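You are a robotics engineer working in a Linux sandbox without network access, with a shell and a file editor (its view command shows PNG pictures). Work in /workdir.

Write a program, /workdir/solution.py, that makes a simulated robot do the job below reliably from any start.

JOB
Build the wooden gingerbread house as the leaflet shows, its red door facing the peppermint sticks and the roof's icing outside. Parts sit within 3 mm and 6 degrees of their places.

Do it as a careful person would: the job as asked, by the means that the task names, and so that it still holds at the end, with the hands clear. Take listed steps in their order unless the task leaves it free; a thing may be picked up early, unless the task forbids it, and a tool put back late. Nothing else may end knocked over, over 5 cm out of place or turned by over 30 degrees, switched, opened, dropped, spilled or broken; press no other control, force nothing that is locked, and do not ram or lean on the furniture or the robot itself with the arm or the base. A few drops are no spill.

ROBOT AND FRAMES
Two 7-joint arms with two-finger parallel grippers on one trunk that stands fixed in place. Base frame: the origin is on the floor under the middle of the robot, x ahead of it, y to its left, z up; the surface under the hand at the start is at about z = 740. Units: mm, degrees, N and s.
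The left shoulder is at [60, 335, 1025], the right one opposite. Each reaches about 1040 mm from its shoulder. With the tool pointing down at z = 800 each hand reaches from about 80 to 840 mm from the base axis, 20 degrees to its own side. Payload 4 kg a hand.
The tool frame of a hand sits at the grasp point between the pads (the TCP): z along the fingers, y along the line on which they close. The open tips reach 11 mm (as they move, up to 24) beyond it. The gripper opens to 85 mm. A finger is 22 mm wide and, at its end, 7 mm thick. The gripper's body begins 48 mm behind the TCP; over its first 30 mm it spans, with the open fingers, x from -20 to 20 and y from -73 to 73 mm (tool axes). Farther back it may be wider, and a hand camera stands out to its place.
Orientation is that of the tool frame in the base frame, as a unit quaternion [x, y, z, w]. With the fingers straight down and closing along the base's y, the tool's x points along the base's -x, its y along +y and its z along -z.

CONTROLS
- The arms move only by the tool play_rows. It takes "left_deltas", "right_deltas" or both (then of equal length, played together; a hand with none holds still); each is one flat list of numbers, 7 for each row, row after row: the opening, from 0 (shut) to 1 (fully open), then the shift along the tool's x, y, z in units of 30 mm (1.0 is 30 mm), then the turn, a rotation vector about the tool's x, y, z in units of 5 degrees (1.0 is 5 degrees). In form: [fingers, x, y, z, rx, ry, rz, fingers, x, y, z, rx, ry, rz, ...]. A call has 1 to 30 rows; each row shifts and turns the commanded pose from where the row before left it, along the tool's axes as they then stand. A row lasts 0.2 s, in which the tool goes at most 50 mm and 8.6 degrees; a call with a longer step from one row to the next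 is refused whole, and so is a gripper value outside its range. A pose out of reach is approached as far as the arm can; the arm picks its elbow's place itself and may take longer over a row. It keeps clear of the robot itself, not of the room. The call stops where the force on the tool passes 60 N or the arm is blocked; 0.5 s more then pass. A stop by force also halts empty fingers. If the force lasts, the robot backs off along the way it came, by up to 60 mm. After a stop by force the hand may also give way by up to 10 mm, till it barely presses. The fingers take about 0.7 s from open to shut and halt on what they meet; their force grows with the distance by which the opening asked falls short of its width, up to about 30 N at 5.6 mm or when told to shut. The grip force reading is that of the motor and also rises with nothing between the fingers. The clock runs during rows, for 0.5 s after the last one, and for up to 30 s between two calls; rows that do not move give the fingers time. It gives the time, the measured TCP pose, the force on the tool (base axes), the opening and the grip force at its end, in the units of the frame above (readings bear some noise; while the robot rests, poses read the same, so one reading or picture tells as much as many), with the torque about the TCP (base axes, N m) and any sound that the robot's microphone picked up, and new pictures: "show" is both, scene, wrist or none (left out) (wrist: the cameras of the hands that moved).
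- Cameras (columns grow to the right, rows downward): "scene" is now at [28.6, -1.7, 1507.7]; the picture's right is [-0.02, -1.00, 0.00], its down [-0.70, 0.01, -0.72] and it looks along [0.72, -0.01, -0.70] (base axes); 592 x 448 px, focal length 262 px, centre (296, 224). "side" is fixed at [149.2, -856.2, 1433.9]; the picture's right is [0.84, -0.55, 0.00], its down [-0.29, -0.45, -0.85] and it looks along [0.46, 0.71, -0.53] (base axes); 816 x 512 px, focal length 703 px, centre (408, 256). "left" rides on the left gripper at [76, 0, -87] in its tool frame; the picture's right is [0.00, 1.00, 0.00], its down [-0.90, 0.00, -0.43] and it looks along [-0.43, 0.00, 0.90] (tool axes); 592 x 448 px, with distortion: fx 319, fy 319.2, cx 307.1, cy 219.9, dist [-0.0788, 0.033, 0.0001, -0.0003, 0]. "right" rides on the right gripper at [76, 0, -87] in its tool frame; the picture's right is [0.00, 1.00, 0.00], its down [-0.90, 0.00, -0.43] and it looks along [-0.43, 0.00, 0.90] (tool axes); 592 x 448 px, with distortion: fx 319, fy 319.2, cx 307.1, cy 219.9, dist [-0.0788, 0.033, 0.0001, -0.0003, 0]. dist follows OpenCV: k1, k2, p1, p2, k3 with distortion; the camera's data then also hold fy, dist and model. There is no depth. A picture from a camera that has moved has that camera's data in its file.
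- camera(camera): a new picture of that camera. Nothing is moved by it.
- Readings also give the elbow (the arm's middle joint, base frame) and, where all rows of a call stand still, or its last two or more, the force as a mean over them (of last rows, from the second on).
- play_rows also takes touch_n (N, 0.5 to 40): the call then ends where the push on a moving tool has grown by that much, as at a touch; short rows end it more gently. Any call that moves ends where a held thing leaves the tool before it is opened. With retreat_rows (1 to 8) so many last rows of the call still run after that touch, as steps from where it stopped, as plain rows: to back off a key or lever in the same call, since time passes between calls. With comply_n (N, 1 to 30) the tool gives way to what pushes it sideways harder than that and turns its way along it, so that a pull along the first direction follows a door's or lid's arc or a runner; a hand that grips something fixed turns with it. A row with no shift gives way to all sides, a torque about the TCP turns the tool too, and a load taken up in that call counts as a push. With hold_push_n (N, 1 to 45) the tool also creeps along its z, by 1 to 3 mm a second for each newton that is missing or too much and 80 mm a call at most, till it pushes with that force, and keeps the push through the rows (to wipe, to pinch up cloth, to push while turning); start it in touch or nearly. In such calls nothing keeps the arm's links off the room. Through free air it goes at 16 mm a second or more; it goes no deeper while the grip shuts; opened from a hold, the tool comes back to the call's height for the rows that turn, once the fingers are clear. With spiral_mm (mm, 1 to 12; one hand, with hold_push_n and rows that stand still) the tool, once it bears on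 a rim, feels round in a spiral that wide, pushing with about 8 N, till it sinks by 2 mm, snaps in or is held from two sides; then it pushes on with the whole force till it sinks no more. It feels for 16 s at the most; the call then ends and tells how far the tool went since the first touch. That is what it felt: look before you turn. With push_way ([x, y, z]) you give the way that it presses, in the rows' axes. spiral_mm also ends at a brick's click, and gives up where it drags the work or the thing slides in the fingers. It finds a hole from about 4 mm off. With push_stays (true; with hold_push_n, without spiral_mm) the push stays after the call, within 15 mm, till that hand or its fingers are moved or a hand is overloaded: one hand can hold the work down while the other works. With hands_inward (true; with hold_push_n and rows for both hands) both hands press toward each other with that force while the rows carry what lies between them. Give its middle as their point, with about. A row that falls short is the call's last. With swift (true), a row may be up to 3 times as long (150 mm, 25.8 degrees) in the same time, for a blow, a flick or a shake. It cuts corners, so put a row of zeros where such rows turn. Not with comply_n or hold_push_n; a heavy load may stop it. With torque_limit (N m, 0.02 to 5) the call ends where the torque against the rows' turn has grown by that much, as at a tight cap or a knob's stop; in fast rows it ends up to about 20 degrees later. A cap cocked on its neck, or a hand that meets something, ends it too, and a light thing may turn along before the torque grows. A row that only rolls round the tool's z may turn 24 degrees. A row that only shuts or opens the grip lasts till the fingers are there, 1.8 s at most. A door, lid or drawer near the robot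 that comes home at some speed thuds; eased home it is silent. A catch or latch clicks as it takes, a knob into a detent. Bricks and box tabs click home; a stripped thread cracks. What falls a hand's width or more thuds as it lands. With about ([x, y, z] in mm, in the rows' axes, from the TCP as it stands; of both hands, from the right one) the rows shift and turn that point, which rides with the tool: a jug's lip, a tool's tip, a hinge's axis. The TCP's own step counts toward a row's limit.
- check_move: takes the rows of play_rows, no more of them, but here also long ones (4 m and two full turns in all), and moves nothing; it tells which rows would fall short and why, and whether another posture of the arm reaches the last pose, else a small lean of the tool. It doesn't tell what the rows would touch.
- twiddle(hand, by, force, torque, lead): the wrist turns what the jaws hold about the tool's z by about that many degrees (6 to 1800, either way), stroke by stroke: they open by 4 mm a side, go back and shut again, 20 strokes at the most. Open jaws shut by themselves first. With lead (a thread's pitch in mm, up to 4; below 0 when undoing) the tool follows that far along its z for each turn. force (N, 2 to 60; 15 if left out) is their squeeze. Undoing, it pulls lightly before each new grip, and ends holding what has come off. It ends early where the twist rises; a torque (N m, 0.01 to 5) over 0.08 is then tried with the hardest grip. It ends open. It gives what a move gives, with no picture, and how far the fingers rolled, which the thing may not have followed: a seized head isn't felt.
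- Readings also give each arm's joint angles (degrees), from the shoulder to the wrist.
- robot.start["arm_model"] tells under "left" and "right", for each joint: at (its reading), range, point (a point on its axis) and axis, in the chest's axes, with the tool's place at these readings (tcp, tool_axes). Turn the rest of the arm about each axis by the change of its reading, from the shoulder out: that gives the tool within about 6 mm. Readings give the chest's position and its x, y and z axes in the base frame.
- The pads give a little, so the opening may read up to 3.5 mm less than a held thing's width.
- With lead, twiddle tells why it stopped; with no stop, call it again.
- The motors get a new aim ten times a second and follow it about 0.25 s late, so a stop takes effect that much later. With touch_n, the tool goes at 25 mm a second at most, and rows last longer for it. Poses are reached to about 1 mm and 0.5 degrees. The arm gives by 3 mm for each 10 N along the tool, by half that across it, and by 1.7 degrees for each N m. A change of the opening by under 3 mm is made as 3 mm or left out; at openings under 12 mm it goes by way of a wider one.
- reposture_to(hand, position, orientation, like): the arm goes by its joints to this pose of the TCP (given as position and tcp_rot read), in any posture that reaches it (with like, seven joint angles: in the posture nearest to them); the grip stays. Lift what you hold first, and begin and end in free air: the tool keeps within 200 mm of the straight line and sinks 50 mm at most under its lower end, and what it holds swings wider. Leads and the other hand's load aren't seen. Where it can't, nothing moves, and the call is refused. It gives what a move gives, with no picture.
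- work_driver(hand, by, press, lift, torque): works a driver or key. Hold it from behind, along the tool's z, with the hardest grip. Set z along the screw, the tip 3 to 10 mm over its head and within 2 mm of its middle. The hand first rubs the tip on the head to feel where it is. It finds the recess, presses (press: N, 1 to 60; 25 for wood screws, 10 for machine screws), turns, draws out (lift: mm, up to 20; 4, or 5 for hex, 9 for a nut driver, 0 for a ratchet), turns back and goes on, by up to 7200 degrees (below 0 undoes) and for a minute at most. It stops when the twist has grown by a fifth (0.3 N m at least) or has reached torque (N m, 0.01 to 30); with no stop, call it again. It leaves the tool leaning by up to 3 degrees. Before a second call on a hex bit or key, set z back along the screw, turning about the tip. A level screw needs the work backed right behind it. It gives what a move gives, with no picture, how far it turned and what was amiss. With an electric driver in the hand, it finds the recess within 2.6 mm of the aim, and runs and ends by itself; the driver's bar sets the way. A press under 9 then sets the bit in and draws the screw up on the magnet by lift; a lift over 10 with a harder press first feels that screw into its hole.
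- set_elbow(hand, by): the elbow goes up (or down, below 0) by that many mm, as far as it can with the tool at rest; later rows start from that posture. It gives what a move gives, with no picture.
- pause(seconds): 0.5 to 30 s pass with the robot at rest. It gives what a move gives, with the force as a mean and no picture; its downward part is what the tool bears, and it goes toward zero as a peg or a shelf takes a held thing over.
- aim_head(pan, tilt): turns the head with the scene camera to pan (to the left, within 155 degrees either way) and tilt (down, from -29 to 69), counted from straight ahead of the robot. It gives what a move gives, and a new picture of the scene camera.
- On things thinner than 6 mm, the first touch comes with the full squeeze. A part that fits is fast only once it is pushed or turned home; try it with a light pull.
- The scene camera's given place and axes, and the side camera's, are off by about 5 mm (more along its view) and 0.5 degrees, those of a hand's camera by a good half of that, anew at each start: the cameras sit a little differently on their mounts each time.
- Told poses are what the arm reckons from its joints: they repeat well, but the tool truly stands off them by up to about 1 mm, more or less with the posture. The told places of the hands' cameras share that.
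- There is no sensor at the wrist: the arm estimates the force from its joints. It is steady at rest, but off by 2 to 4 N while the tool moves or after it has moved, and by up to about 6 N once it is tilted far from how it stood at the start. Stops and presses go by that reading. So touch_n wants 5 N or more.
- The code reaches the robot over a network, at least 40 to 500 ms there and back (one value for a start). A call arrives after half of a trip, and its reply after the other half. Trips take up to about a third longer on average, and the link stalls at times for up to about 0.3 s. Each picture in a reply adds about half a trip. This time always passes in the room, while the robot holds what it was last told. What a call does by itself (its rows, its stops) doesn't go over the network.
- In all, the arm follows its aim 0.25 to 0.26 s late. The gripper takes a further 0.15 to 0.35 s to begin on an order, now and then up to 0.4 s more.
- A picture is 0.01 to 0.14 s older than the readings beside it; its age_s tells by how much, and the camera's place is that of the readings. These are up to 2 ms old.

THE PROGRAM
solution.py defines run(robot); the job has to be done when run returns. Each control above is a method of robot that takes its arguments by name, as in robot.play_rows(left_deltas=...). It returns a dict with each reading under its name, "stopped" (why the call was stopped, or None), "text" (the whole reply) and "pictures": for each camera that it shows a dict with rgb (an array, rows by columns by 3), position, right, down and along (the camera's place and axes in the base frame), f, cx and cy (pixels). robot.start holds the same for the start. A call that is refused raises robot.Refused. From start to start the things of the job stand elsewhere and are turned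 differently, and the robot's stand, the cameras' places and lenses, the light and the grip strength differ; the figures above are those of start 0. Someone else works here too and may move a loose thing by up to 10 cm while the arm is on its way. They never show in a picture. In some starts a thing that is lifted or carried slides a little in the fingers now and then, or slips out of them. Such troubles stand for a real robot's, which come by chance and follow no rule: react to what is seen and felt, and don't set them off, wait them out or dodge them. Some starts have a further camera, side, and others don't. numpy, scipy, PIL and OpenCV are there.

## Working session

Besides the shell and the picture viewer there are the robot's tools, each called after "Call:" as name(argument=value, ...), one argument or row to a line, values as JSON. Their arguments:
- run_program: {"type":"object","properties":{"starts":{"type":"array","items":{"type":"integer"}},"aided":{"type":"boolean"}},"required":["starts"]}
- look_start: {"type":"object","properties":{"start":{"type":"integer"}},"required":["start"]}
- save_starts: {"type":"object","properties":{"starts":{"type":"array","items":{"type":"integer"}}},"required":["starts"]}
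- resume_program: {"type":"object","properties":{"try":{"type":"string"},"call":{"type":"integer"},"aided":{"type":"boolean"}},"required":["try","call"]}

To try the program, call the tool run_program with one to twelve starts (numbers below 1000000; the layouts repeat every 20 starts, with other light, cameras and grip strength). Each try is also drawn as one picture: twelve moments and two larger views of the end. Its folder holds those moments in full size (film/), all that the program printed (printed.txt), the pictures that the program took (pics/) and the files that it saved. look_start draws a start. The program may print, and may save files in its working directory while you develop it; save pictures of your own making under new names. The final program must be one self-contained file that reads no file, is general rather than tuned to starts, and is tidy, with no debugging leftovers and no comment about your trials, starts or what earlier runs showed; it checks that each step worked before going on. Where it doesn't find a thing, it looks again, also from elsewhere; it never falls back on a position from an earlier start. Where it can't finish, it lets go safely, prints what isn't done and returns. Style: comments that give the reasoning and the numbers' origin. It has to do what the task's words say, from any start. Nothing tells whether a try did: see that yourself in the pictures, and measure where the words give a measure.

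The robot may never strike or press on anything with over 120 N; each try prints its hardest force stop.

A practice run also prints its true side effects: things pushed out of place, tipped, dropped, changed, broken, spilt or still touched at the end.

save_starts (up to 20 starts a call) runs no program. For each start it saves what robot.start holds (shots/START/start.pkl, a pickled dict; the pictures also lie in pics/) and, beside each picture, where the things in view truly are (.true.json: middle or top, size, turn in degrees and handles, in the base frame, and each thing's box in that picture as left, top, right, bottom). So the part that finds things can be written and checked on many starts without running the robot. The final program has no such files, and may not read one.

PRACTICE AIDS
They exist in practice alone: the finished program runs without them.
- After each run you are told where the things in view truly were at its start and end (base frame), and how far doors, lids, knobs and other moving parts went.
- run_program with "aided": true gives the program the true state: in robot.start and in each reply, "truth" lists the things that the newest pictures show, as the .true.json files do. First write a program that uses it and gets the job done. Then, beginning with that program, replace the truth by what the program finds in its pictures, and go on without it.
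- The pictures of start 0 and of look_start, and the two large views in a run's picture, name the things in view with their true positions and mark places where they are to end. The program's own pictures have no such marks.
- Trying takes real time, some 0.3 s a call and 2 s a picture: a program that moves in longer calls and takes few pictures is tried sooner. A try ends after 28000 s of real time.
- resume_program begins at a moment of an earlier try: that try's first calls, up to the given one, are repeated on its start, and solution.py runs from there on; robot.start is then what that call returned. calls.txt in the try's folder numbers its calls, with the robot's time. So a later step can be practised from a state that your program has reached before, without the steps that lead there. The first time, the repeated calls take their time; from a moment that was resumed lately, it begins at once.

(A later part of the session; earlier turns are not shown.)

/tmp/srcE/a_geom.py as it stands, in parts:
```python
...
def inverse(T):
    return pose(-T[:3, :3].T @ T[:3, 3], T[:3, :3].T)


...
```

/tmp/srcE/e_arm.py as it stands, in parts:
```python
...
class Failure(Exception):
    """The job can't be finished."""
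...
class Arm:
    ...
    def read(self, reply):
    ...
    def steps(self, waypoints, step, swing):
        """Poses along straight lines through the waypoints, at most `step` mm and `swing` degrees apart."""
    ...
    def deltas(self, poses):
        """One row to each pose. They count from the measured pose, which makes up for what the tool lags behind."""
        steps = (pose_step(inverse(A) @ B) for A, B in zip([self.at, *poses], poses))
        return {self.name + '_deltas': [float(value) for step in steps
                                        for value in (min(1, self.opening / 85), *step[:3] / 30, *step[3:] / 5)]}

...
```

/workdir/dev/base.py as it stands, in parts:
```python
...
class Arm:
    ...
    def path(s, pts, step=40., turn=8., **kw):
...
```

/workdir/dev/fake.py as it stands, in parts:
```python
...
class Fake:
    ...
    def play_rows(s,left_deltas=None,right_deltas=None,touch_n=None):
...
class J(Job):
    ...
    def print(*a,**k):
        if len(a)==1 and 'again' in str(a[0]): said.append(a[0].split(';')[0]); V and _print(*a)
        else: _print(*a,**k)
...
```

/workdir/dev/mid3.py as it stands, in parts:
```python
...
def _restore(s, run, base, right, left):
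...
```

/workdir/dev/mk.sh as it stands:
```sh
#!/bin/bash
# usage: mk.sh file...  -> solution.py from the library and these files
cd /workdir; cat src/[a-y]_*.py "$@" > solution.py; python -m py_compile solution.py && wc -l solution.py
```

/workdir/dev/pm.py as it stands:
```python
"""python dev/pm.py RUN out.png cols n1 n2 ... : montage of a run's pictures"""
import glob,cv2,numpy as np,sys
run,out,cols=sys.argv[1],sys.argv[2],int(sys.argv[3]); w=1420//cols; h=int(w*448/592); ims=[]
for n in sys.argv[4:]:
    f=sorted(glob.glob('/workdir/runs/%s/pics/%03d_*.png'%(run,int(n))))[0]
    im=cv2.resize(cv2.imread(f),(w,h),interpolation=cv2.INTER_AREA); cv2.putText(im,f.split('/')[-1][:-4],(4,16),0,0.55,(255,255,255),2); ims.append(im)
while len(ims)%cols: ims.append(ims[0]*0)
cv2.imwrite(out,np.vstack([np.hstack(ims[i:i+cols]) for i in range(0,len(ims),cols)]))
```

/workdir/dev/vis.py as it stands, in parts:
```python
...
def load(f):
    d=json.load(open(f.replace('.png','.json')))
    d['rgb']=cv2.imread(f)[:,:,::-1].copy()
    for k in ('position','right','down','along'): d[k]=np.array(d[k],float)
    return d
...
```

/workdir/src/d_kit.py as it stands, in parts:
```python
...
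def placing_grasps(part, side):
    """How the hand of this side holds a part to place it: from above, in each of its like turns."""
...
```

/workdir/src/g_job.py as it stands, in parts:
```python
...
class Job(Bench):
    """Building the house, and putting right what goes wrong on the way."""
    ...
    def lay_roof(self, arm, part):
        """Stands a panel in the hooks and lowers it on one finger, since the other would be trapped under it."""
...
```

Call:
run_program(
  starts=[240,241,242,243,244,245,246,247,248,249],
)

```text
start 240: the program ran to its end; ended at 785 s after 555 calls; force stops 0; side effects: none; picture: runs/071_start240/film.png
truly, at the start (base frame, mm): door gable middle [562.0, 250.0, 825.0], turned -90.0 degrees; window gable middle [614.0, 250.0, 825.0], turned -90.0 degrees; side wall panel middle [514.0, 250.0, 799.0], turned -90.0 degrees; side wall panel middle [464.0, 250.0, 799.0], turned -90.0 degrees; roof panel middle [617.0, -250.0, 801.0], turned -90.0 degrees; roof panel middle [567.0, -250.0, 801.0], turned -90.0 degrees; chimney middle [504.0, -250.0, 792.0], turned -90.0 degrees; fir tree middle [409.0, 290.0, 802.0], turned -90.0 degrees; fir tree middle [409.0, 210.0, 802.0], turned -90.0 degrees; peppermint stick middle [464.0, -195.0, 790.0], turned -90.0 degrees; peppermint stick middle [464.0, -305.0, 790.0], turned -90.0 degrees; red gumdrop middle [409.0, -305.0, 777.0], turned -90.0 degrees; yellow gumdrop middle [409.0, -195.0, 777.0], turned -90.0 degrees; green gumdrop middle [409.0, -250.0, 777.0], turned -90.0 degrees; slotted block middle [509.0, -250.0, 763.0], turned -90.0 degrees; slotted block middle [509.0, 250.0, 763.0], turned -90.0 degrees
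truly, at the end (base frame, mm): door gable middle [481.0, 0.0, 827.0], turned -90.0 degrees; window gable middle [575.0, 0.0, 827.0], turned -90.0 degrees; side wall panel middle [529.0, -50.0, 801.0], turned -180.0 degrees; side wall panel middle [529.0, 50.0, 801.0], turned 180.0 degrees; roof panel middle [531.0, 33.0, 865.0], turned -180.0 degrees; roof panel middle [529.0, -33.0, 865.0], turned 0.0 degrees; chimney middle [530.0, 0.0, 902.0], turned -90.0 degrees; fir tree middle [477.0, -97.0, 804.0], turned -90.0 degrees; fir tree middle [477.0, 98.0, 804.0], turned -90.0 degrees; peppermint stick middle [452.0, 33.0, 792.0], turned 0.0 degrees; peppermint stick middle [452.0, -32.0, 792.0], turned 0.0 degrees; red gumdrop middle [423.0, 80.0, 779.0], turned -30.0 degrees; yellow gumdrop middle [419.0, 0.0, 779.0], turned 0.0 degrees; green gumdrop middle [423.0, -80.0, 779.0], turned 15.0 degrees; slotted block middle [509.0, 250.0, 763.0], turned -90.0 degrees; slotted block middle [509.0, -250.0, 763.0], turned -90.0 degrees
The house is built.

start 241: the program ran to its end; ended at 798 s after 523 calls; force stops 0; side effects: none; picture: runs/071_start241/film.png
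truly, at the start (base frame, mm): door gable middle [462.0, 250.0, 825.0], turned -90.0 degrees; window gable middle [514.0, 250.0, 825.0], turned -90.0 degrees; side wall panel middle [414.0, 250.0, 799.0], turned -90.0 degrees; side wall panel middle [364.0, 250.0, 799.0], turned -90.0 degrees; roof panel middle [517.0, -250.0, 801.0], turned -90.0 degrees; roof panel middle [467.0, -250.0, 801.0], turned -90.0 degrees; chimney middle [404.0, -250.0, 792.0], turned -90.0 degrees; fir tree middle [309.0, 290.0, 802.0], turned -90.0 degrees; fir tree middle [309.0, 210.0, 802.0], turned -90.0 degrees; peppermint stick middle [364.0, -195.0, 790.0], turned -90.0 degrees; peppermint stick middle [364.0, -305.0, 790.0], turned -90.0 degrees; red gumdrop middle [309.0, -305.0, 777.0], turned -90.0 degrees; yellow gumdrop middle [309.0, -195.0, 777.0], turned -90.0 degrees; green gumdrop middle [309.0, -250.0, 777.0], turned -90.0 degrees; slotted block middle [409.0, -250.0, 763.0], turned -90.0 degrees; gingerbread house leaflet middle [755.0, -203.0, 873.0], turned -104.0 degrees
truly, at the end (base frame, mm): door gable middle [382.0, 0.0, 827.0], turned -90.0 degrees; window gable middle [474.0, 0.0, 827.0], turned -90.0 degrees; side wall panel middle [429.0, -50.0, 801.0], turned -180.0 degrees; side wall panel middle [429.0, 50.0, 801.0], turned -180.0 degrees; roof panel middle [429.0, 33.0, 865.0], turned 180.0 degrees; roof panel middle [429.0, -33.0, 865.0], turned 0.0 degrees; chimney middle [429.0, 0.0, 902.0], turned -90.0 degrees; fir tree middle [377.0, -98.0, 804.0], turned -90.0 degrees; fir tree middle [377.0, 98.0, 804.0], turned -90.0 degrees; peppermint stick middle [352.0, 32.0, 792.0], turned 96.0 degrees; peppermint stick middle [352.0, -32.0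, 792.0], turned 0.0 degrees; red gumdrop middle [323.0, 80.0, 779.0], turned -30.0 degrees; yellow gumdrop middle [319.0, 0.0, 779.0], turned 1.0 degrees; green gumdrop middle [323.0, -80.0, 779.0], turned 15.0 degrees; slotted block middle [409.0, 250.0, 763.0], turned -90.0 degrees; slotted block middle [409.0, -250.0, 763.0], turned -90.0 degrees
the left stick slipped out of the fingers; trying again
The house is built.

start 242: the program ran to its end; ended at 746 s after 492 calls; force stops 0; side effects: none; picture: runs/071_start242/film.png
truly, at the start (base frame, mm): door gable middle [462.0, 200.0, 825.0], turned -90.0 degrees; window gable middle [514.0, 200.0, 825.0], turned -90.0 degrees; side wall panel middle [414.0, 200.0, 799.0], turned -90.0 degrees; side wall panel middle [364.0, 200.0, 799.0], turned -90.0 degrees; roof panel middle [517.0, -300.0, 801.0], turned -90.0 degrees; roof panel middle [467.0, -300.0, 801.0], turned -90.0 degrees; chimney middle [404.0, -300.0, 792.0], turned -90.0 degrees; fir tree middle [309.0, 240.0, 802.0], turned -90.0 degrees; fir tree middle [309.0, 160.0, 802.0], turned -90.0 degrees; peppermint stick middle [364.0, -245.0, 790.0], turned -90.0 degrees; peppermint stick middle [364.0, -355.0, 790.0], turned -90.0 degrees; red gumdrop middle [309.0, -355.0, 777.0], turned -90.0 degrees; yellow gumdrop middle [309.0, -245.0, 777.0], turned -90.0 degrees; green gumdrop middle [309.0, -300.0, 777.0], turned -90.0 degrees; slotted block middle [409.0, -300.0, 763.0], turned -90.0 degrees; gingerbread house leaflet middle [759.0, -349.0, 873.0], turned -94.0 degrees
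truly, at the end (base frame, mm): door gable middle [382.0, -50.0, 827.0], turned -90.0 degrees; window gable middle [475.0, -50.0, 827.0], turned -90.0 degrees; side wall panel middle [429.0, -100.0, 801.0], turned -180.0 degrees; side wall panel middle [429.0, 0.0, 801.0], turned -180.0 degrees; roof panel middle [430.0, -17.0, 865.0], turned 180.0 degrees; roof panel middle [428.0, -83.0, 865.0], turned 0.0 degrees; chimney middle [429.0, -50.0, 902.0], turned -90.0 degrees; fir tree middle [377.0, -148.0, 804.0], turned -90.0 degrees; fir tree middle [377.0, 48.0, 804.0], turned -90.0 degrees; peppermint stick middle [352.0, -18.0, 792.0], turned 0.0 degrees; peppermint stick middle [352.0, -82.0, 792.0], turned 0.0 degrees; red gumdrop middle [323.0, 30.0, 779.0], turned -30.0 degrees; yellow gumdrop middle [319.0, -50.0, 779.0], turned 0.0 degrees; green gumdrop middle [323.0, -130.0, 779.0], turned 15.0 degrees; slotted block middle [409.0, 200.0, 763.0], turned -90.0 degrees; slotted block middle [409.0, -300.0, 763.0], turned -90.0 degrees
The house is built.

start 243: the program ran to its end; ended at 835 s after 543 calls; force stops 0; side effects: none; picture: runs/071_start243/film.png
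truly, at the start (base frame, mm): door gable middle [512.0, 350.0, 825.0], turned -90.0 degrees; window gable middle [564.0, 350.0, 825.0], turned -90.0 degrees; side wall panel middle [464.0, 350.0, 799.0], turned -90.0 degrees; side wall panel middle [414.0, 350.0, 799.0], turned -90.0 degrees; roof panel middle [567.0, -150.0, 801.0], turned -90.0 degrees; roof panel middle [517.0, -150.0, 801.0], turned -90.0 degrees; chimney middle [454.0, -150.0, 792.0], turned -90.0 degrees; fir tree middle [359.0, 390.0, 802.0], turned -90.0 degrees; fir tree middle [359.0, 310.0, 802.0], turned -90.0 degrees; peppermint stick middle [414.0, -95.0, 790.0], turned -90.0 degrees; peppermint stick middle [414.0, -205.0, 790.0], turned -90.0 degrees; red gumdrop middle [359.0, -205.0, 777.0], turned -90.0 degrees; yellow gumdrop middle [359.0, -95.0, 777.0], turned -90.0 degrees; green gumdrop middle [359.0, -150.0, 777.0], turned -90.0 degrees; slotted block middle [459.0, -150.0, 763.0], turned -90.0 degrees; gingerbread house leaflet middle [751.0, -231.0, 873.0], turned -85.0 degrees
truly, at the end (base frame, mm): door gable middle [432.0, 100.0, 827.0], turned -90.0 degrees; window gable middle [524.0, 100.0, 827.0], turned -90.0 degrees; side wall panel middle [479.0, 50.0, 801.0], turned 180.0 degrees; side wall panel middle [479.0, 150.0, 801.0], turned -180.0 degrees; roof panel middle [480.0, 133.0, 865.0], turned -180.0 degrees; roof panel middle [479.0, 67.0, 865.0], turned 0.0 degrees; chimney middle [480.0, 100.0, 902.0], turned -90.0 degrees; fir tree middle [427.0, 2.0, 804.0], turned -90.0 degrees; fir tree middle [427.0, 198.0, 804.0], turned -90.0 degrees; peppermint stick middle [402.0, 132.0, 792.0], turned 0.0 degrees; peppermint stick middle [402.0, 68.0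, 792.0], turned -55.0 degrees; red gumdrop middle [373.0, 180.0, 779.0], turned -30.0 degrees; yellow gumdrop middle [369.0, 100.0, 779.0], turned 1.0 degrees; green gumdrop middle [373.0, 20.0, 779.0], turned 15.0 degrees; slotted block middle [459.0, 350.0, 763.0], turned -90.0 degrees; slotted block middle [459.0, -150.0, 763.0], turned -90.0 degrees
the right stick slipped out of the fingers; trying again
The house is built.

start 244: the program ran to its end; ended at 1284 s after 652 calls; force stops 0; side effects: none; picture: runs/071_start244/film.png
truly, at the start (base frame, mm): door gable middle [462.0, 250.0, 825.0], turned -90.0 degrees; window gable middle [514.0, 250.0, 825.0], turned -90.0 degrees; side wall panel middle [414.0, 250.0, 799.0], turned -90.0 degrees; side wall panel middle [364.0, 250.0, 799.0], turned -90.0 degrees; roof panel middle [517.0, -250.0, 801.0], turned -90.0 degrees; roof panel middle [467.0, -250.0, 801.0], turned -90.0 degrees; chimney middle [404.0, -250.0, 792.0], turned -90.0 degrees; fir tree middle [309.0, 290.0, 802.0], turned -90.0 degrees; fir tree middle [309.0, 210.0, 802.0], turned -90.0 degrees; peppermint stick middle [364.0, -195.0, 790.0], turned -90.0 degrees; peppermint stick middle [364.0, -305.0, 790.0], turned -90.0 degrees; red gumdrop middle [309.0, -305.0, 777.0], turned -90.0 degrees; yellow gumdrop middle [309.0, -195.0, 777.0], turned -90.0 degrees; green gumdrop middle [309.0, -250.0, 777.0], turned -90.0 degrees; slotted block middle [409.0, -250.0, 763.0], turned -90.0 degrees; gingerbread house leaflet middle [758.0, -213.0, 873.0], turned -84.0 degrees
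truly, at the end (base frame, mm): door gable middle [389.0, 53.0, 827.0], turned -94.0 degrees; window gable middle [480.0, 46.0, 827.0], turned -94.0 degrees; side wall panel middle [431.0, 0.0, 801.0], turned 176.0 degrees; side wall panel middle [438.0, 100.0, 801.0], turned 176.0 degrees; roof panel middle [438.0, 82.0, 865.0], turned 176.0 degrees; roof panel middle [432.0, 17.0, 865.0], turned -4.0 degrees; chimney middle [435.0, 50.0, 902.0], turned -94.0 degrees; fir tree middle [313.0, 302.0, 802.0], turned -92.0 degrees; fir tree middle [310.0, 222.0, 802.0], turned -93.0 degrees; peppermint stick middle [361.0, 87.0, 792.0], turned 4.0 degrees; peppermint stick middle [-178.0, -129.0, 52.0], turned -120.0 degrees; red gumdrop middle [339.0, -206.0, 783.0], turned 61.0 degrees; yellow gumdrop middle [326.0, -106.0, 781.0], turned -110.0 degrees; green gumdrop middle [161.0, -156.0, 57.0], turned -122.0 degrees; slotted block middle [411.0, 258.0, 763.0], turned -93.0 degrees; slotted block middle [393.0, -204.0, 763.0], turned -116.0 degrees
truly, parts that move: red gift box left inner wall turns from 90 (shut) to 0 (open) degrees: 0 at the start, 0 to 0 on the way, 0 at the end
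the door gable does not sit in its place; trying again
the left roof panel slipped out of the fingers; trying again
Not finished: the right stick is nowhere on the table. Not done: right stick, left tree, right tree, red gumdrop, yellow gumdrop, green gumdrop.

start 245: the program ran to its end; ended at 593 s after 432 calls; force stops 0; side effects: none; picture: runs/071_start245/film.png
truly, at the start (base frame, mm): door gable middle [512.0, 300.0, 825.0], turned -90.0 degrees; window gable middle [564.0, 300.0, 825.0], turned -90.0 degrees; side wall panel middle [464.0, 300.0, 799.0], turned -90.0 degrees; side wall panel middle [414.0, 300.0, 799.0], turned -90.0 degrees; roof panel middle [567.0, -200.0, 801.0], turned -90.0 degrees; roof panel middle [517.0, -200.0, 801.0], turned -90.0 degrees; chimney middle [454.0, -200.0, 792.0], turned -90.0 degrees; fir tree middle [359.0, 340.0, 802.0], turned -90.0 degrees; fir tree middle [359.0, 260.0, 802.0], turned -90.0 degrees; peppermint stick middle [414.0, -145.0, 790.0], turned -90.0 degrees; peppermint stick middle [414.0, -255.0, 790.0], turned -90.0 degrees; red gumdrop middle [359.0, -255.0, 777.0], turned -90.0 degrees; yellow gumdrop middle [359.0, -145.0, 777.0], turned -90.0 degrees; green gumdrop middle [359.0, -200.0, 777.0], turned -90.0 degrees; slotted block middle [459.0, 300.0, 763.0], turned -90.0 degrees; snow base middle [449.0, 50.0, 764.0], turned -90.0 degrees
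truly, at the end (base frame, mm): door gable middle [432.0, 50.0, 827.0], turned -90.0 degrees; window gable middle [524.0, 50.0, 827.0], turned -90.0 degrees; side wall panel middle [479.0, 0.0, 801.0], turned -180.0 degrees; side wall panel middle [479.0, 100.0, 801.0], turned 180.0 degrees; roof panel middle [479.0, 83.0, 865.0], turned -180.0 degrees; roof panel middle [479.0, 17.0, 865.0], turned 0.0 degrees; chimney middle [479.0, 50.0, 902.0], turned -90.0 degrees; fir tree middle [427.0, -48.0, 804.0], turned -90.0 degrees; fir tree middle [427.0, 148.0, 804.0], turned -90.0 degrees; peppermint stick middle [402.0, 82.0, 792.0], turned 0.0 degrees; peppermint stick middle [402.0, 18.0, 792.0], turned 0.0 degrees; red gumdrop middle [373.0, 130.0, 779.0], turned -30.0 degrees; yellow gumdrop middle [369.0, 50.0, 779.0], turned 0.0 degrees; green gumdrop middle [373.0, -30.0, 779.0], turned 15.0 degrees; slotted block middle [459.0, 300.0, 763.0], turned -90.0 degrees; slotted block middle [459.0, -200.0, 763.0], turned -90.0 degrees
The house is built.

start 246: the program ran to its end; ended at 608 s after 432 calls; force stops 0; side effects: none; picture: runs/071_start246/film.png
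truly, at the start (base frame, mm): door gable middle [512.0, 300.0, 825.0], turned -90.0 degrees; window gable middle [564.0, 300.0, 825.0], turned -90.0 degrees; side wall panel middle [464.0, 300.0, 799.0], turned -90.0 degrees; side wall panel middle [414.0, 300.0, 799.0], turned -90.0 degrees; roof panel middle [567.0, -200.0, 801.0], turned -90.0 degrees; roof panel middle [517.0, -200.0, 801.0], turned -90.0 degrees; chimney middle [454.0, -200.0, 792.0], turned -90.0 degrees; fir tree middle [359.0, 340.0, 802.0], turned -90.0 degrees; fir tree middle [359.0, 260.0, 802.0], turned -90.0 degrees; peppermint stick middle [414.0, -145.0, 790.0], turned -90.0 degrees; peppermint stick middle [414.0, -255.0, 790.0], turned -90.0 degrees; red gumdrop middle [359.0, -255.0, 777.0], turned -90.0 degrees; yellow gumdrop middle [359.0, -145.0, 777.0], turned -90.0 degrees; green gumdrop middle [359.0, -200.0, 777.0], turned -90.0 degrees; slotted block middle [459.0, -200.0, 763.0], turned -90.0 degrees; slotted block middle [459.0, 300.0, 763.0], turned -90.0 degrees
truly, at the end (base frame, mm): door gable middle [432.0, 50.0, 827.0], turned -90.0 degrees; window gable middle [524.0, 50.0, 827.0], turned -90.0 degrees; side wall panel middle [479.0, 0.0, 801.0], turned 180.0 degrees; side wall panel middle [479.0, 100.0, 801.0], turned -180.0 degrees; roof panel middle [480.0, 83.0, 865.0], turned 180.0 degrees; roof panel middle [479.0, 17.0, 865.0], turned 0.0 degrees; chimney middle [480.0, 50.0, 902.0], turned -90.0 degrees; fir tree middle [427.0, -48.0, 804.0], turned -90.0 degrees; fir tree middle [427.0, 148.0, 804.0], turned -90.0 degrees; peppermint stick middle [402.0, 82.0, 792.0], turned 1.0 degrees; peppermint stick middle [402.0, 18.0, 792.0], turned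 0.0 degrees; red gumdrop middle [373.0, 130.0, 779.0], turned -30.0 degrees; yellow gumdrop middle [369.0, 50.0, 779.0], turned 0.0 degrees; green gumdrop middle [373.0, -30.0, 779.0], turned 15.0 degrees; slotted block middle [458.0, -200.0, 763.0], turned -90.0 degrees; slotted block middle [459.0, 300.0, 763.0], turned -90.0 degrees
The house is built.

start 247: the program ran to its end; ended at 647 s after 432 calls; force stops 0; side effects: none; picture: runs/071_start247/film.png
truly, at the start (base frame, mm): door gable middle [512.0, 350.0, 825.0], turned -90.0 degrees; window gable middle [564.0, 350.0, 825.0], turned -90.0 degrees; side wall panel middle [464.0, 350.0, 799.0], turned -90.0 degrees; side wall panel middle [414.0, 350.0, 799.0], turned -90.0 degrees; roof panel middle [567.0, -150.0, 801.0], turned -90.0 degrees; roof panel middle [517.0, -150.0, 801.0], turned -90.0 degrees; chimney middle [454.0, -150.0, 792.0], turned -90.0 degrees; fir tree middle [359.0, 390.0, 802.0], turned -90.0 degrees; fir tree middle [359.0, 310.0, 802.0], turned -90.0 degrees; peppermint stick middle [414.0, -95.0, 790.0], turned -90.0 degrees; peppermint stick middle [414.0, -205.0, 790.0], turned -90.0 degrees; red gumdrop middle [359.0, -205.0, 777.0], turned -90.0 degrees; yellow gumdrop middle [359.0, -95.0, 777.0], turned -90.0 degrees; green gumdrop middle [359.0, -150.0, 777.0], turned -90.0 degrees; slotted block middle [459.0, -150.0, 763.0], turned -90.0 degrees; slotted block middle [459.0, 350.0, 763.0], turned -90.0 degrees
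truly, at the end (base frame, mm): door gable middle [433.0, 100.0, 827.0], turned -90.0 degrees; window gable middle [524.0, 100.0, 827.0], turned -90.0 degrees; side wall panel middle [479.0, 50.0, 801.0], turned 180.0 degrees; side wall panel middle [479.0, 150.0, 801.0], turned 180.0 degrees; roof panel middle [480.0, 133.0, 865.0], turned 180.0 degrees; roof panel middle [479.0, 67.0, 865.0], turned 0.0 degrees; chimney middle [480.0, 100.0, 902.0], turned -90.0 degrees; fir tree middle [427.0, 2.0, 804.0], turned -90.0 degrees; fir tree middle [427.0, 198.0, 804.0], turned -90.0 degrees; peppermint stick middle [402.0, 132.0, 792.0], turned 0.0 degrees; peppermint stick middle [402.0, 68.0, 792.0], turned 0.0 degrees; red gumdrop middle [373.0, 180.0, 779.0], turned -30.0 degrees; yellow gumdrop middle [369.0, 100.0, 779.0], turned 1.0 degrees; green gumdrop middle [373.0, 20.0, 779.0], turned 15.0 degrees; slotted block middle [459.0, -150.0, 763.0], turned -90.0 degrees; slotted block middle [459.0, 350.0, 763.0], turned -90.0 degrees
The house is built.

start 248: the program ran to its end; ended at 642 s after 419 calls; force stops 0; side effects: none; picture: runs/071_start248/film.png
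truly, at the start (base frame, mm): door gable middle [512.0, 250.0, 825.0], turned -90.0 degrees; window gable middle [564.0, 250.0, 825.0], turned -90.0 degrees; side wall panel middle [464.0, 250.0, 799.0], turned -90.0 degrees; side wall panel middle [414.0, 250.0, 799.0], turned -90.0 degrees; roof panel middle [567.0, -250.0, 801.0], turned -90.0 degrees; roof panel middle [517.0, -250.0, 801.0], turned -90.0 degrees; chimney middle [454.0, -250.0, 792.0], turned -90.0 degrees; fir tree middle [359.0, 290.0, 802.0], turned -90.0 degrees; fir tree middle [359.0, 210.0, 802.0], turned -90.0 degrees; peppermint stick middle [414.0, -195.0, 790.0], turned -90.0 degrees; peppermint stick middle [414.0, -305.0, 790.0], turned -90.0 degrees; red gumdrop middle [359.0, -305.0, 777.0], turned -90.0 degrees; yellow gumdrop middle [359.0, -195.0, 777.0], turned -90.0 degrees; green gumdrop middle [359.0, -250.0, 777.0], turned -90.0 degrees; slotted block middle [459.0, 250.0, 763.0], turned -90.0 degrees; slotted block middle [459.0, -250.0, 763.0], turned -90.0 degrees
truly, at the end (base frame, mm): door gable middle [433.0, 0.0, 827.0], turned -90.0 degrees; window gable middle [524.0, 0.0, 827.0], turned -90.0 degrees; side wall panel middle [479.0, -50.0, 801.0], turned -180.0 degrees; side wall panel middle [479.0, 50.0, 801.0], turned -180.0 degrees; roof panel middle [480.0, 33.0, 865.0], turned -180.0 degrees; roof panel middle [479.0, -33.0, 865.0], turned 0.0 degrees; chimney middle [479.0, 0.0, 902.0], turned -90.0 degrees; fir tree middle [427.0, -98.0, 804.0], turned -90.0 degrees; fir tree middle [427.0, 98.0, 804.0], turned -90.0 degrees; peppermint stick middle [402.0, 32.0, 792.0], turned 0.0 degrees; peppermint stick middle [402.0, -31.0, 792.0], turned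 0.0 degrees; red gumdrop middle [373.0, 81.0, 779.0], turned -29.0 degrees; yellow gumdrop middle [369.0, 1.0, 779.0], turned 0.0 degrees; green gumdrop middle [373.0, -80.0, 779.0], turned 15.0 degrees; slotted block middle [459.0, -250.0, 763.0], turned -90.0 degrees; slotted block middle [459.0, 250.0, 763.0], turned -90.0 degrees
The house is built.

start 249: the program ran to its end; ended at 754 s after 498 calls; force stops 0; side effects: none; picture: runs/071_start249/film.png
truly, at the start (base frame, mm): door gable middle [512.0, 200.0, 825.0], turned -90.0 degrees; window gable middle [564.0, 200.0, 825.0], turned -90.0 degrees; side wall panel middle [464.0, 200.0, 799.0], turned -90.0 degrees; side wall panel middle [414.0, 200.0, 799.0], turned -90.0 degrees; roof panel middle [567.0, -300.0, 801.0], turned -90.0 degrees; roof panel middle [517.0, -300.0, 801.0], turned -90.0 degrees; chimney middle [454.0, -300.0, 792.0], turned -90.0 degrees; fir tree middle [359.0, 240.0, 802.0], turned -90.0 degrees; fir tree middle [359.0, 160.0, 802.0], turned -90.0 degrees; peppermint stick middle [414.0, -245.0, 790.0], turned -90.0 degrees; peppermint stick middle [414.0, -355.0, 790.0], turned -90.0 degrees; red gumdrop middle [359.0, -355.0, 777.0], turned -90.0 degrees; yellow gumdrop middle [359.0, -245.0, 777.0], turned -90.0 degrees; green gumdrop middle [359.0, -300.0, 777.0], turned -90.0 degrees; slotted block middle [459.0, -300.0, 763.0], turned -90.0 degrees; snow base middle [449.0, -50.0, 764.0], turned -90.0 degrees
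truly, at the end (base frame, mm): door gable middle [432.0, -50.0, 827.0], turned -90.0 degrees; window gable middle [525.0, -50.0, 827.0], turned -90.0 degrees; side wall panel middle [480.0, -100.0, 801.0], turned -180.0 degrees; side wall panel middle [479.0, 0.0, 801.0], turned -180.0 degrees; roof panel middle [480.0, -17.0, 865.0], turned 180.0 degrees; roof panel middle [479.0, -83.0, 865.0], turned 0.0 degrees; chimney middle [479.0, -50.0, 902.0], turned -90.0 degrees; fir tree middle [428.0, -148.0, 804.0], turned -90.0 degrees; fir tree middle [427.0, 48.0, 804.0], turned -90.0 degrees; peppermint stick middle [402.0, -17.0, 792.0], turned 0.0 degrees; peppermint stick middle [402.0, -82.0, 792.0], turned 0.0 degrees; red gumdrop middle [373.0, 30.0, 779.0], turned -30.0 degrees; yellow gumdrop middle [369.0, -49.0, 779.0], turned 0.0 degrees; green gumdrop middle [373.0, -130.0, 779.0], turned 15.0 degrees; slotted block middle [459.0, -300.0, 763.0], turned -90.0 degrees; slotted block middle [459.0, 200.0, 763.0], turned -90.0 degrees
the left wall does not sit in its place; trying again
The house is built.
```

View /workdir/runs/071_start244/film.png

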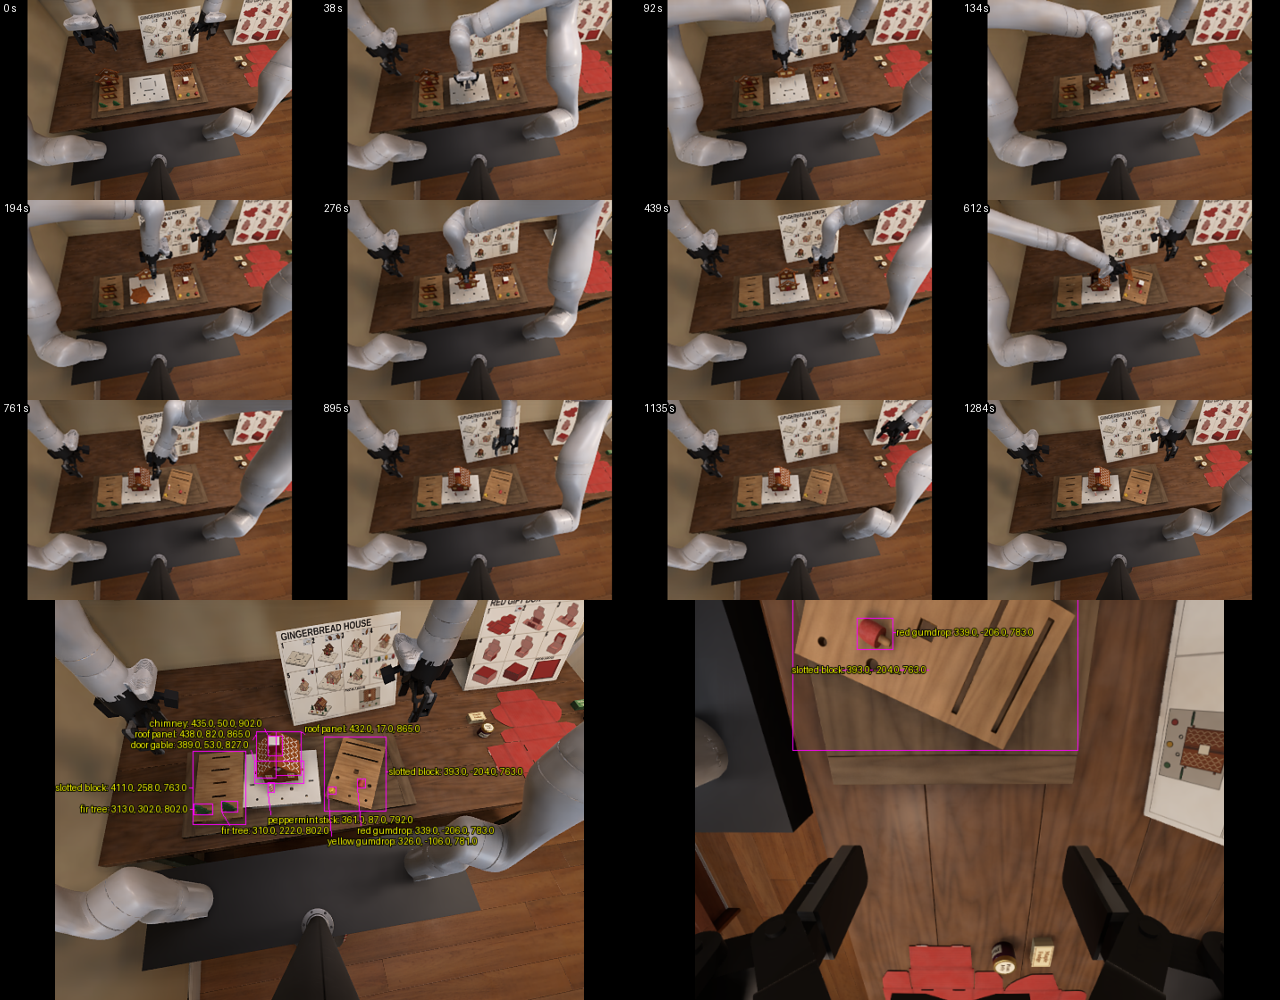

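```bash
cd /workdir; cat > /tmp/ls.py <<'EOF'
import glob,json,os,sys
run=sys.argv[1]
fs=[f for f in sorted(glob.glob('/workdir/runs/%s/pics/*.json'%run),key=lambda f:int(os.path.basename(f).split('_')[0])) if not os.path.basename(f).startswith('000')]
cs=[l.split() for l in open('/workdir/runs/%s/calls.txt'%run) if 'camera' in l]
print(len(fs),len(cs))
print('; '.join('%s c%s t%s %s'%(os.path.basename(f)[:-5],c[0],c[1][:-2],[round(x) for x in json.load(open(f))['position']]) for f,c in list(zip(fs,cs))[int(sys.argv[2]):int(sys.argv[3])]))
EOF
python /tmp/ls.py 071_start244 30 110
```

```text
129 129
205_right c173 t287 [383, 76, 1009]; 210_right c177 t294 [213, -2, 996]; 214_right c181 t300 [398, 111, 1048]; 218_right c185 t307 [583, -2, 996]; 226_left c192 t319 [414, 176, 1016]; 236_left c201 t335 [363, -71, 1071]; 240_left c205 t345 [353, -48, 955]; 253_left c217 t365 [353, -49, 974]; 258_left c221 t372 [364, 175, 1025]; 267_left c230 t387 [362, -2, 1070]; 272_left c234 t397 [352, 51, 954]; 278_left c240 t407 [352, 52, 969]; 282_left c244 t411 [214, 2, 997]; 287_left c248 t418 [400, -110, 1048]; 291_left c252 t424 [584, 2, 996]; 297_right c258 t434 [463, -153, 1011]; 307_right c267 t449 [331, -9, 1082]; 310_right c270 t452 [330, -8, 1053]; 320_right c279 t469 [331, 17, 1055]; 324_right c283 t475 [514, -152, 1029]; 336_right c294 t493 [647, -90, 1060]; 340_right c298 t500 [502, 56, 1060]; 344_right c302 t506 [259, -90, 991]; 348_right c306 t517 [385, -166, 940]; 353_right c310 t524 [463, -89, 940]; 357_right c314 t531 [590, -165, 903]; 361_right c318 t542 [590, 49, 996]; 366_right c322 t548 [404, 162, 1049]; 370_right c326 t555 [219, 50, 996]; 374_right c330 t566 [492, -58, 909]; 387_right c342 t587 [546, -191, 947]; 389_left c344 t589 [335, 23, 1032]; 392_left c347 t592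 [338, -11, 1002]; 401_right c356 t605 [545, -244, 1000]; 403_left c358 t607 [338, -42, 969]; 410_left c364 t618 [339, 66, 1113]; 413_left c367 t621 [338, 65, 1055]; 422_left c376 t638 [336, 47, 1064]; 426_left c380 t643 [220, 54, 998]; 431_left c384 t649 [405, -132, 997]; 435_left c388 t656 [590, 54, 998]; 442_right c395 t667 [402, -174, 1016]; 446_right c399 t672 [420, -134, 1025]; 450_right c403 t680 [258, -203, 918]; 455_right c407 t687 [386, -74, 917]; 459_right c411 t694 [516, -203, 916]; 463_right c415 t706 [395, -183, 976]; 473_right c424 t724 [438, 125, 1066]; 477_right c428 t728 [440, 125, 1068]; 483_right c434 t739 [439, 124, 1065]; 487_right c438 t745 [219, 50, 996]; 491_right c442 t754 [542, 49, 1102]; 496_right c446 t761 [406, -135, 996]; 500_right c450 t769 [424, -33, 1036]; 509_right c459 t785 [235, 103, 922]; 513_right c463 t789 [259, 92, 922]; 519_right c469 t799 [247, 92, 933]; 524_right c473 t806 [377, -132, 1046]; 528_right c477 t814 [249, -235, 952]; 532_right c481 t821 [327, -107, 916]; 536_right c485 t829 [456, -235, 915]; 540_right c489 t838 [570, -236, 992]; 544_right c493 t845 [327, 7, 994]; 549_right c497 t852 [182, -235, 1060]; 556_right c504 t882 [222, -242, 1061]; 560_right c508 t888 [366, 1, 992]; 564_right c512 t895 [611, -242, 992]; 572_right c519 t925 [306, -241, 993]; 576_right c523 t932 [548, 1, 992]; 580_right c527 t938 [696, -241, 1060]; 585_right c531 t960 [514, -2, 1061]; 589_right c535 t966 [369, 144, 1061]; 593_right c539 t973 [126, -2, 992]; 597_right c543 t997 [369, -238, 992]; 601_right c547 t1003 [612, -482, 991]; 606_right c551 t1010 [369, -724, 993]; 612_left c557 t1039 [404, 2, 1063]; 616_left c561 t1045 [549, -144, 1062]; 620_left c565 t1051 [695, 2, 1062]; 627_right c571 t1066 [265, -197, 960]
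```

```bash
cd /workdir && python dev/pm.py 071_start244 v/m.png 3 320 324 336 340 344 348 && sed -n 278,298p runs/071_start244/calls.txt | tr '\n' ';'
```

```text
278 469.1 s pause;279 469.4 s camera;280 470.0 s check_move;281 474.2 s play_rows;282 475.5 s pause;283 475.8 s camera;284 477.3 s play_rows;285 479.7 s play_rows;286 481.1 s play_rows;287 482.5 s play_rows;288 483.9 s play_rows;289 484.2 s check_move;290 488.1 s play_rows;291 488.4 s check_move;292 492.0 s play_rows;293 493.3 s pause;294 493.6 s camera;295 494.1 s check_move;296 498.5 s play_rows;297 499.8 s pause;298 500.1 s camera;
```

View /workdir/v/m.png

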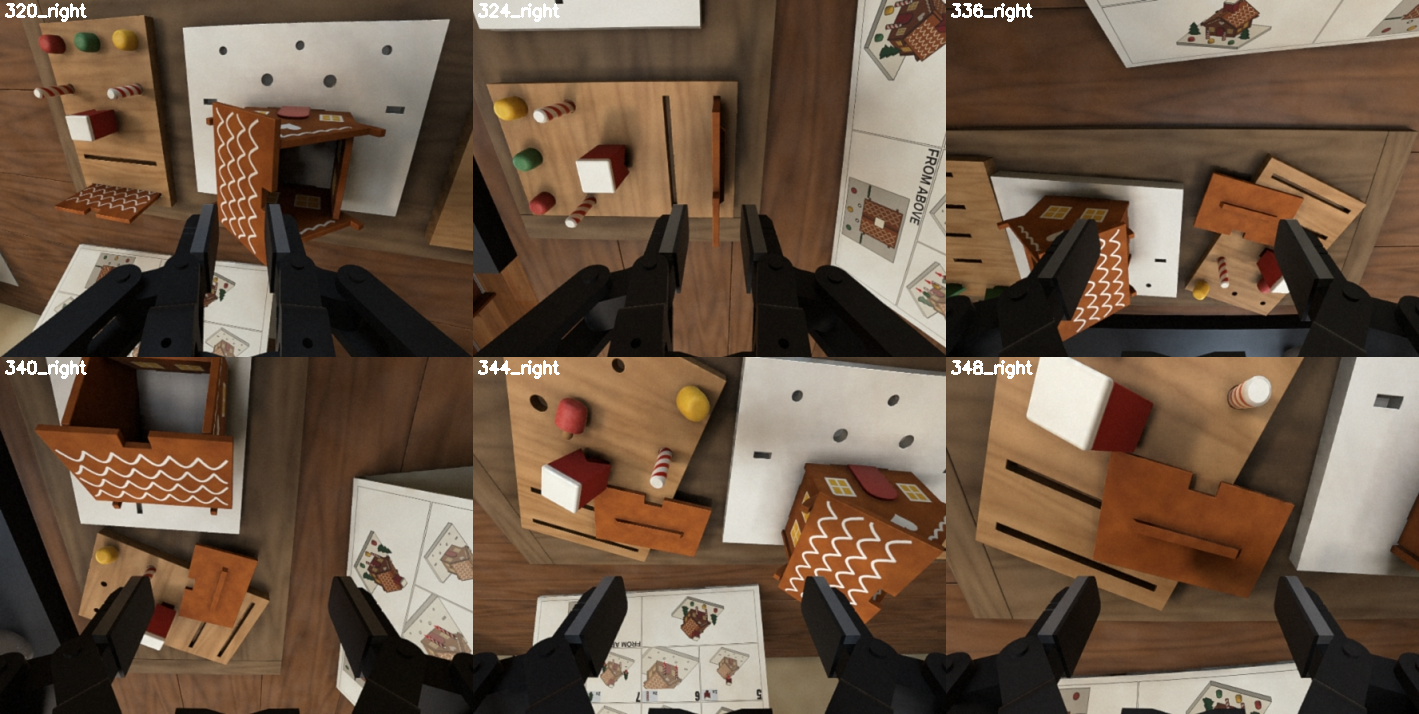

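```bash
cd /workdir && python /tmp/ls.py 071_start244 0 9 && cat > dev/mid6.py <<'EOF'

# ======== dev only
exec(open('/workdir/dev/mid3.py').read().split('def _prepare')[0])
def show(robot, tag):
    r = robot.camera(camera='scene')
    print(tag, r['right_position'], r['right_force'], r['right_grip_width'], [(t['name'][:6], t['centre'], t['yaw'], t['tilt']) for t in r['truth'] if t['name'][:4] in ('roof', 'slot', 'snow')])
def run(robot):
    print(robot.start['text'][:330])
    show(robot, 'start')
EOF
dev/mk.sh dev/mid6.py
```

```text
129 129
013_right c10 t19 [408, 44, 978]; 018_right c14 t26 [493, -4, 961]; 023_right c18 t32 [397, 96, 962]; 028_right c22 t39 [301, -2, 963]; 036_left c28 t50 [398, -40, 977]; 041_left c32 t57 [495, 2, 954]; 046_left c36 t64 [396, -95, 954]; 051_left c40 t71 [302, 5, 954]; 056_left c44 t77 [513, 172, 1019]
2168 solution.py
```

Call:
resume_program(
  try="071_start244",
  call=288,
  aided=true,
)

```text
start 244: the program crashed; ended at 484 s after 1 calls; force stops 0; side effects: house roof0 is still touched; picture: runs/072_start244/film.png
truly, at the start (base frame, mm): door gable middle [462.0, 250.0, 825.0], turned -90.0 degrees; window gable middle [514.0, 250.0, 825.0], turned -90.0 degrees; side wall panel middle [414.0, 250.0, 799.0], turned -90.0 degrees; side wall panel middle [364.0, 250.0, 799.0], turned -90.0 degrees; roof panel middle [517.0, -250.0, 801.0], turned -90.0 degrees; roof panel middle [467.0, -250.0, 801.0], turned -90.0 degrees; chimney middle [404.0, -250.0, 792.0], turned -90.0 degrees; fir tree middle [309.0, 290.0, 802.0], turned -90.0 degrees; fir tree middle [309.0, 210.0, 802.0], turned -90.0 degrees; peppermint stick middle [364.0, -195.0, 790.0], turned -90.0 degrees; peppermint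 stick middle [364.0, -305.0, 790.0], turned -90.0 degrees; red gumdrop middle [309.0, -305.0, 777.0], turned -90.0 degrees; yellow gumdrop middle [309.0, -195.0, 777.0], turned -90.0 degrees; green gumdrop middle [309.0, -250.0, 777.0], turned -90.0 degrees; slotted block middle [409.0, -250.0, 763.0], turned -90.0 degrees; gingerbread house leaflet middle [758.0, -213.0, 873.0], turned -84.0 degrees
truly, at the end (base frame, mm): door gable middle [383.0, 0.0, 827.0], turned -90.0 degrees; window gable middle [474.0, 0.0, 827.0], turned -90.0 degrees; side wall panel middle [429.0, -50.0, 801.0], turned 180.0 degrees; side wall panel middle [429.0, 50.0, 801.0], turned 180.0 degrees; roof panel middle [516.0, -250.0, 822.0], turned -90.0 degrees; roof panel middle [429.0, -33.0, 865.0], turned 0.0 degrees; chimney middle [404.0, -250.0, 792.0], turned -90.0 degrees; fir tree middle [309.0, 290.0, 802.0], turned -90.0 degrees; fir tree middle [309.0, 210.0, 802.0], turned -90.0 degrees; peppermint stick middle [364.0, -195.0, 790.0], turned -90.0 degrees; peppermint stick middle [364.0, -305.0, 790.0], turned -90.0 degrees; red gumdrop middle [309.0, -305.0, 777.0], turned -90.0 degrees; yellow gumdrop middle [309.0, -195.0, 777.0], turned -90.0 degrees; green gumdrop middle [309.0, -250.0, 777.0], turned -90.0 degrees; slotted block middle [409.0, -250.0, 763.0], turned -90.0 degrees; gingerbread house leaflet middle [758.0, -213.0, 873.0], turned -84.0 degrees
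time_s: 483.9
left_position: [428.3, 309.9, 1014.4]
left_tcp_rot: [0.708, -0.706, -0.001, 0.002]
left_force: [-0.4, 1.6, -1.2]
left_ft_torque: [-0.02, 0.04, -0.2]
left_grip_width: 84.9
left_grasp_force: 0.1
left_joint angles: [-33.4, 15.5, -45.8, 99.7, 11.7, 69.9, 74.4]
left_elbow: [145.8, 396.0, 1430.9]
right_position: [513.0, 
Traceback (most recent call last):
  File "solution.py", line 2168, in run
    show(robot, 'start')
    ~~~~^^^^^^^^^^^^^^^^
  File "solution.py", line 2165, in show
    print(tag, r['right_position'], r['right_force'], r['right_grip_width'], [(t['name'][:6], t['centre'], t['yaw'], t['tilt']) for t in r['truth'] if t['name'][:4] in ('roof', 'slot', 'snow')])
               ~^^^^^^^^^^^^^^^^^^
KeyError: 'right_position'
```

```bash
cd /workdir && cat > dev/mid6.py <<'EOF'

# ======== dev only
exec(open('/workdir/dev/mid3.py').read().split('def _prepare')[0])
np.set_printoptions(suppress=True, precision=1, linewidth=200)
def show(robot, tag):
    r = robot.camera(camera='right')
    print(tag, [(t['name'][:4], t['centre'], t['yaw'], t['tilt']) for t in r['truth'] if t['name'][:4] in ('roof', 'slot', 'snow') and t['centre'][1] < 150 and t['centre'][2] != 865])
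def run(robot):
    s = Job(robot)
    _restore(s, '071_start244', (399, 0, 774), (13, 18, 23, 28), (36, 41, 46, 51))
    for p in s.kit.parts[:5]: p.parent, p.local, p.state = s.kit.base, p.place, 'placed'
    p, arm = s.kit.parts[5], s.right
    g = placing_grasps(p, -1)[0]
    p.parent, p.local, p.state = arm.hand, inverse(g.pose), 'held'
    arm.load, arm.grasp, arm.opening = p, g, 0
    def move(*w, step=40, swing=7.5, touch=None):
        poses = arm.steps(w, step, swing)
        print('rows', len(poses), [tuple(T[:3, 3].round().astype(int).tolist()) for T in poses[:30]])
        k = 0
        while k < min(len(poses), 18):
            r = robot.play_rows(**arm.deltas(poses[k:k + 3])); k += 3
            print(r['right_position'], r['right_force'], r['right_grip_width'], r['stopped'])
            show(robot, k); arm.read(r)
        raise Failure('x')
    arm.move = move
    try: s.lay_roof(arm, p)
    except Exception as e: print(repr(e))
EOF
dev/mk.sh dev/mid6.py
```

```text
2186 solution.py
```

Call:
resume_program(
  try="071_start244",
  call=288,
  aided=true,
)

```text
start 244: the program ran to its end; ended at 489 s after 5 calls; force stops 0; side effects: none; picture: runs/073_start244/film.png
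truly, at the start (base frame, mm): door gable middle [462.0, 250.0, 825.0], turned -90.0 degrees; window gable middle [514.0, 250.0, 825.0], turned -90.0 degrees; side wall panel middle [414.0, 250.0, 799.0], turned -90.0 degrees; side wall panel middle [364.0, 250.0, 799.0], turned -90.0 degrees; roof panel middle [517.0, -250.0, 801.0], turned -90.0 degrees; roof panel middle [467.0, -250.0, 801.0], turned -90.0 degrees; chimney middle [404.0, -250.0, 792.0], turned -90.0 degrees; fir tree middle [309.0, 290.0, 802.0], turned -90.0 degrees; fir tree middle [309.0, 210.0, 802.0], turned -90.0 degrees; peppermint stick middle [364.0, -195.0, 790.0], turned -90.0 degrees; peppermint stick middle [364.0, -305.0, 790.0], turned -90.0 degrees; red gumdrop middle [309.0, -305.0, 777.0], turned -90.0 degrees; yellow gumdrop middle [309.0, -195.0, 777.0], turned -90.0 degrees; green gumdrop middle [309.0, -250.0, 777.0], turned -90.0 degrees; slotted block middle [409.0, -250.0, 763.0], turned -90.0 degrees; gingerbread house leaflet middle [758.0, -213.0, 873.0], turned -84.0 degrees
truly, at the end (base frame, mm): door gable middle [383.0, 0.0, 827.0], turned -90.0 degrees; window gable middle [474.0, 0.0, 827.0], turned -90.0 degrees; side wall panel middle [429.0, -50.0, 801.0], turned 180.0 degrees; side wall panel middle [429.0, 50.0, 801.0], turned 180.0 degrees; roof panel middle [486.0, -144.0, 779.0], turned -123.0 degrees; roof panel middle [429.0, -33.0, 865.0], turned 0.0 degrees; chimney middle [404.0, -250.0, 792.0], turned -90.0 degrees; fir tree middle [309.0, 290.0, 802.0], turned -90.0 degrees; fir tree middle [309.0, 210.0, 802.0], turned -90.0 degrees; peppermint stick middle [364.0, -195.0, 790.0], turned -90.0 degrees; peppermint stick middle [364.0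, -305.0, 790.0], turned -90.0 degrees; red gumdrop middle [309.0, -305.0, 777.0], turned -90.0 degrees; yellow gumdrop middle [309.0, -195.0, 777.0], turned -90.0 degrees; green gumdrop middle [309.0, -250.0, 777.0], turned -90.0 degrees; slotted block middle [409.0, -250.0, 763.0], turned -90.0 degrees; snow base middle [399.0, 0.0, 764.0], turned -90.0 degrees
rows 25 [(513, -228, 875), (515, -218, 876), (517, -207, 877), (519, -196, 877), (521, -185, 878), (524, -163, 879), (525, -142, 880), (525, -121, 881), (524, -117, 901), (524, -113, 921), (523, -109, 941), (523, -105, 961), (522, -101, 981), (520, -91, 991), (517, -81, 1000), (514, -71, 1011), (510, -62, 1022), (506, -52, 1025), (501, -43, 1029), (490, -25, 1031), (478, -7, 1031), (471, 2, 1031), (464, 11, 1031), (457, 19, 1027), (450, 28, 1024)]
[517.2, -206.7, 876.4] [-2.0, -2.3, 0.9] 5.9 None
3 [('roof', [519.0, -221.0, 814.0], -97.0, 1), ('slot', [409.0, -250.0, 763.0], -90.0, 0)]
[524.1, -162.2, 879.3] [-1.4, -1.6, 1.4] 0.0 stopped in row 3 (right hand): the held thing left the tool; the commanded pose is now the measured one
6 [('roof', [486.0, -144.0, 779.0], -123.0, 89), ('slot', [409.0, -250.0, 763.0], -90.0, 0), ('snow', [399.0, 0.0, 764.0], -90.0, 0)]
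Trouble('the left roof panel slipped out of the fingers')
```

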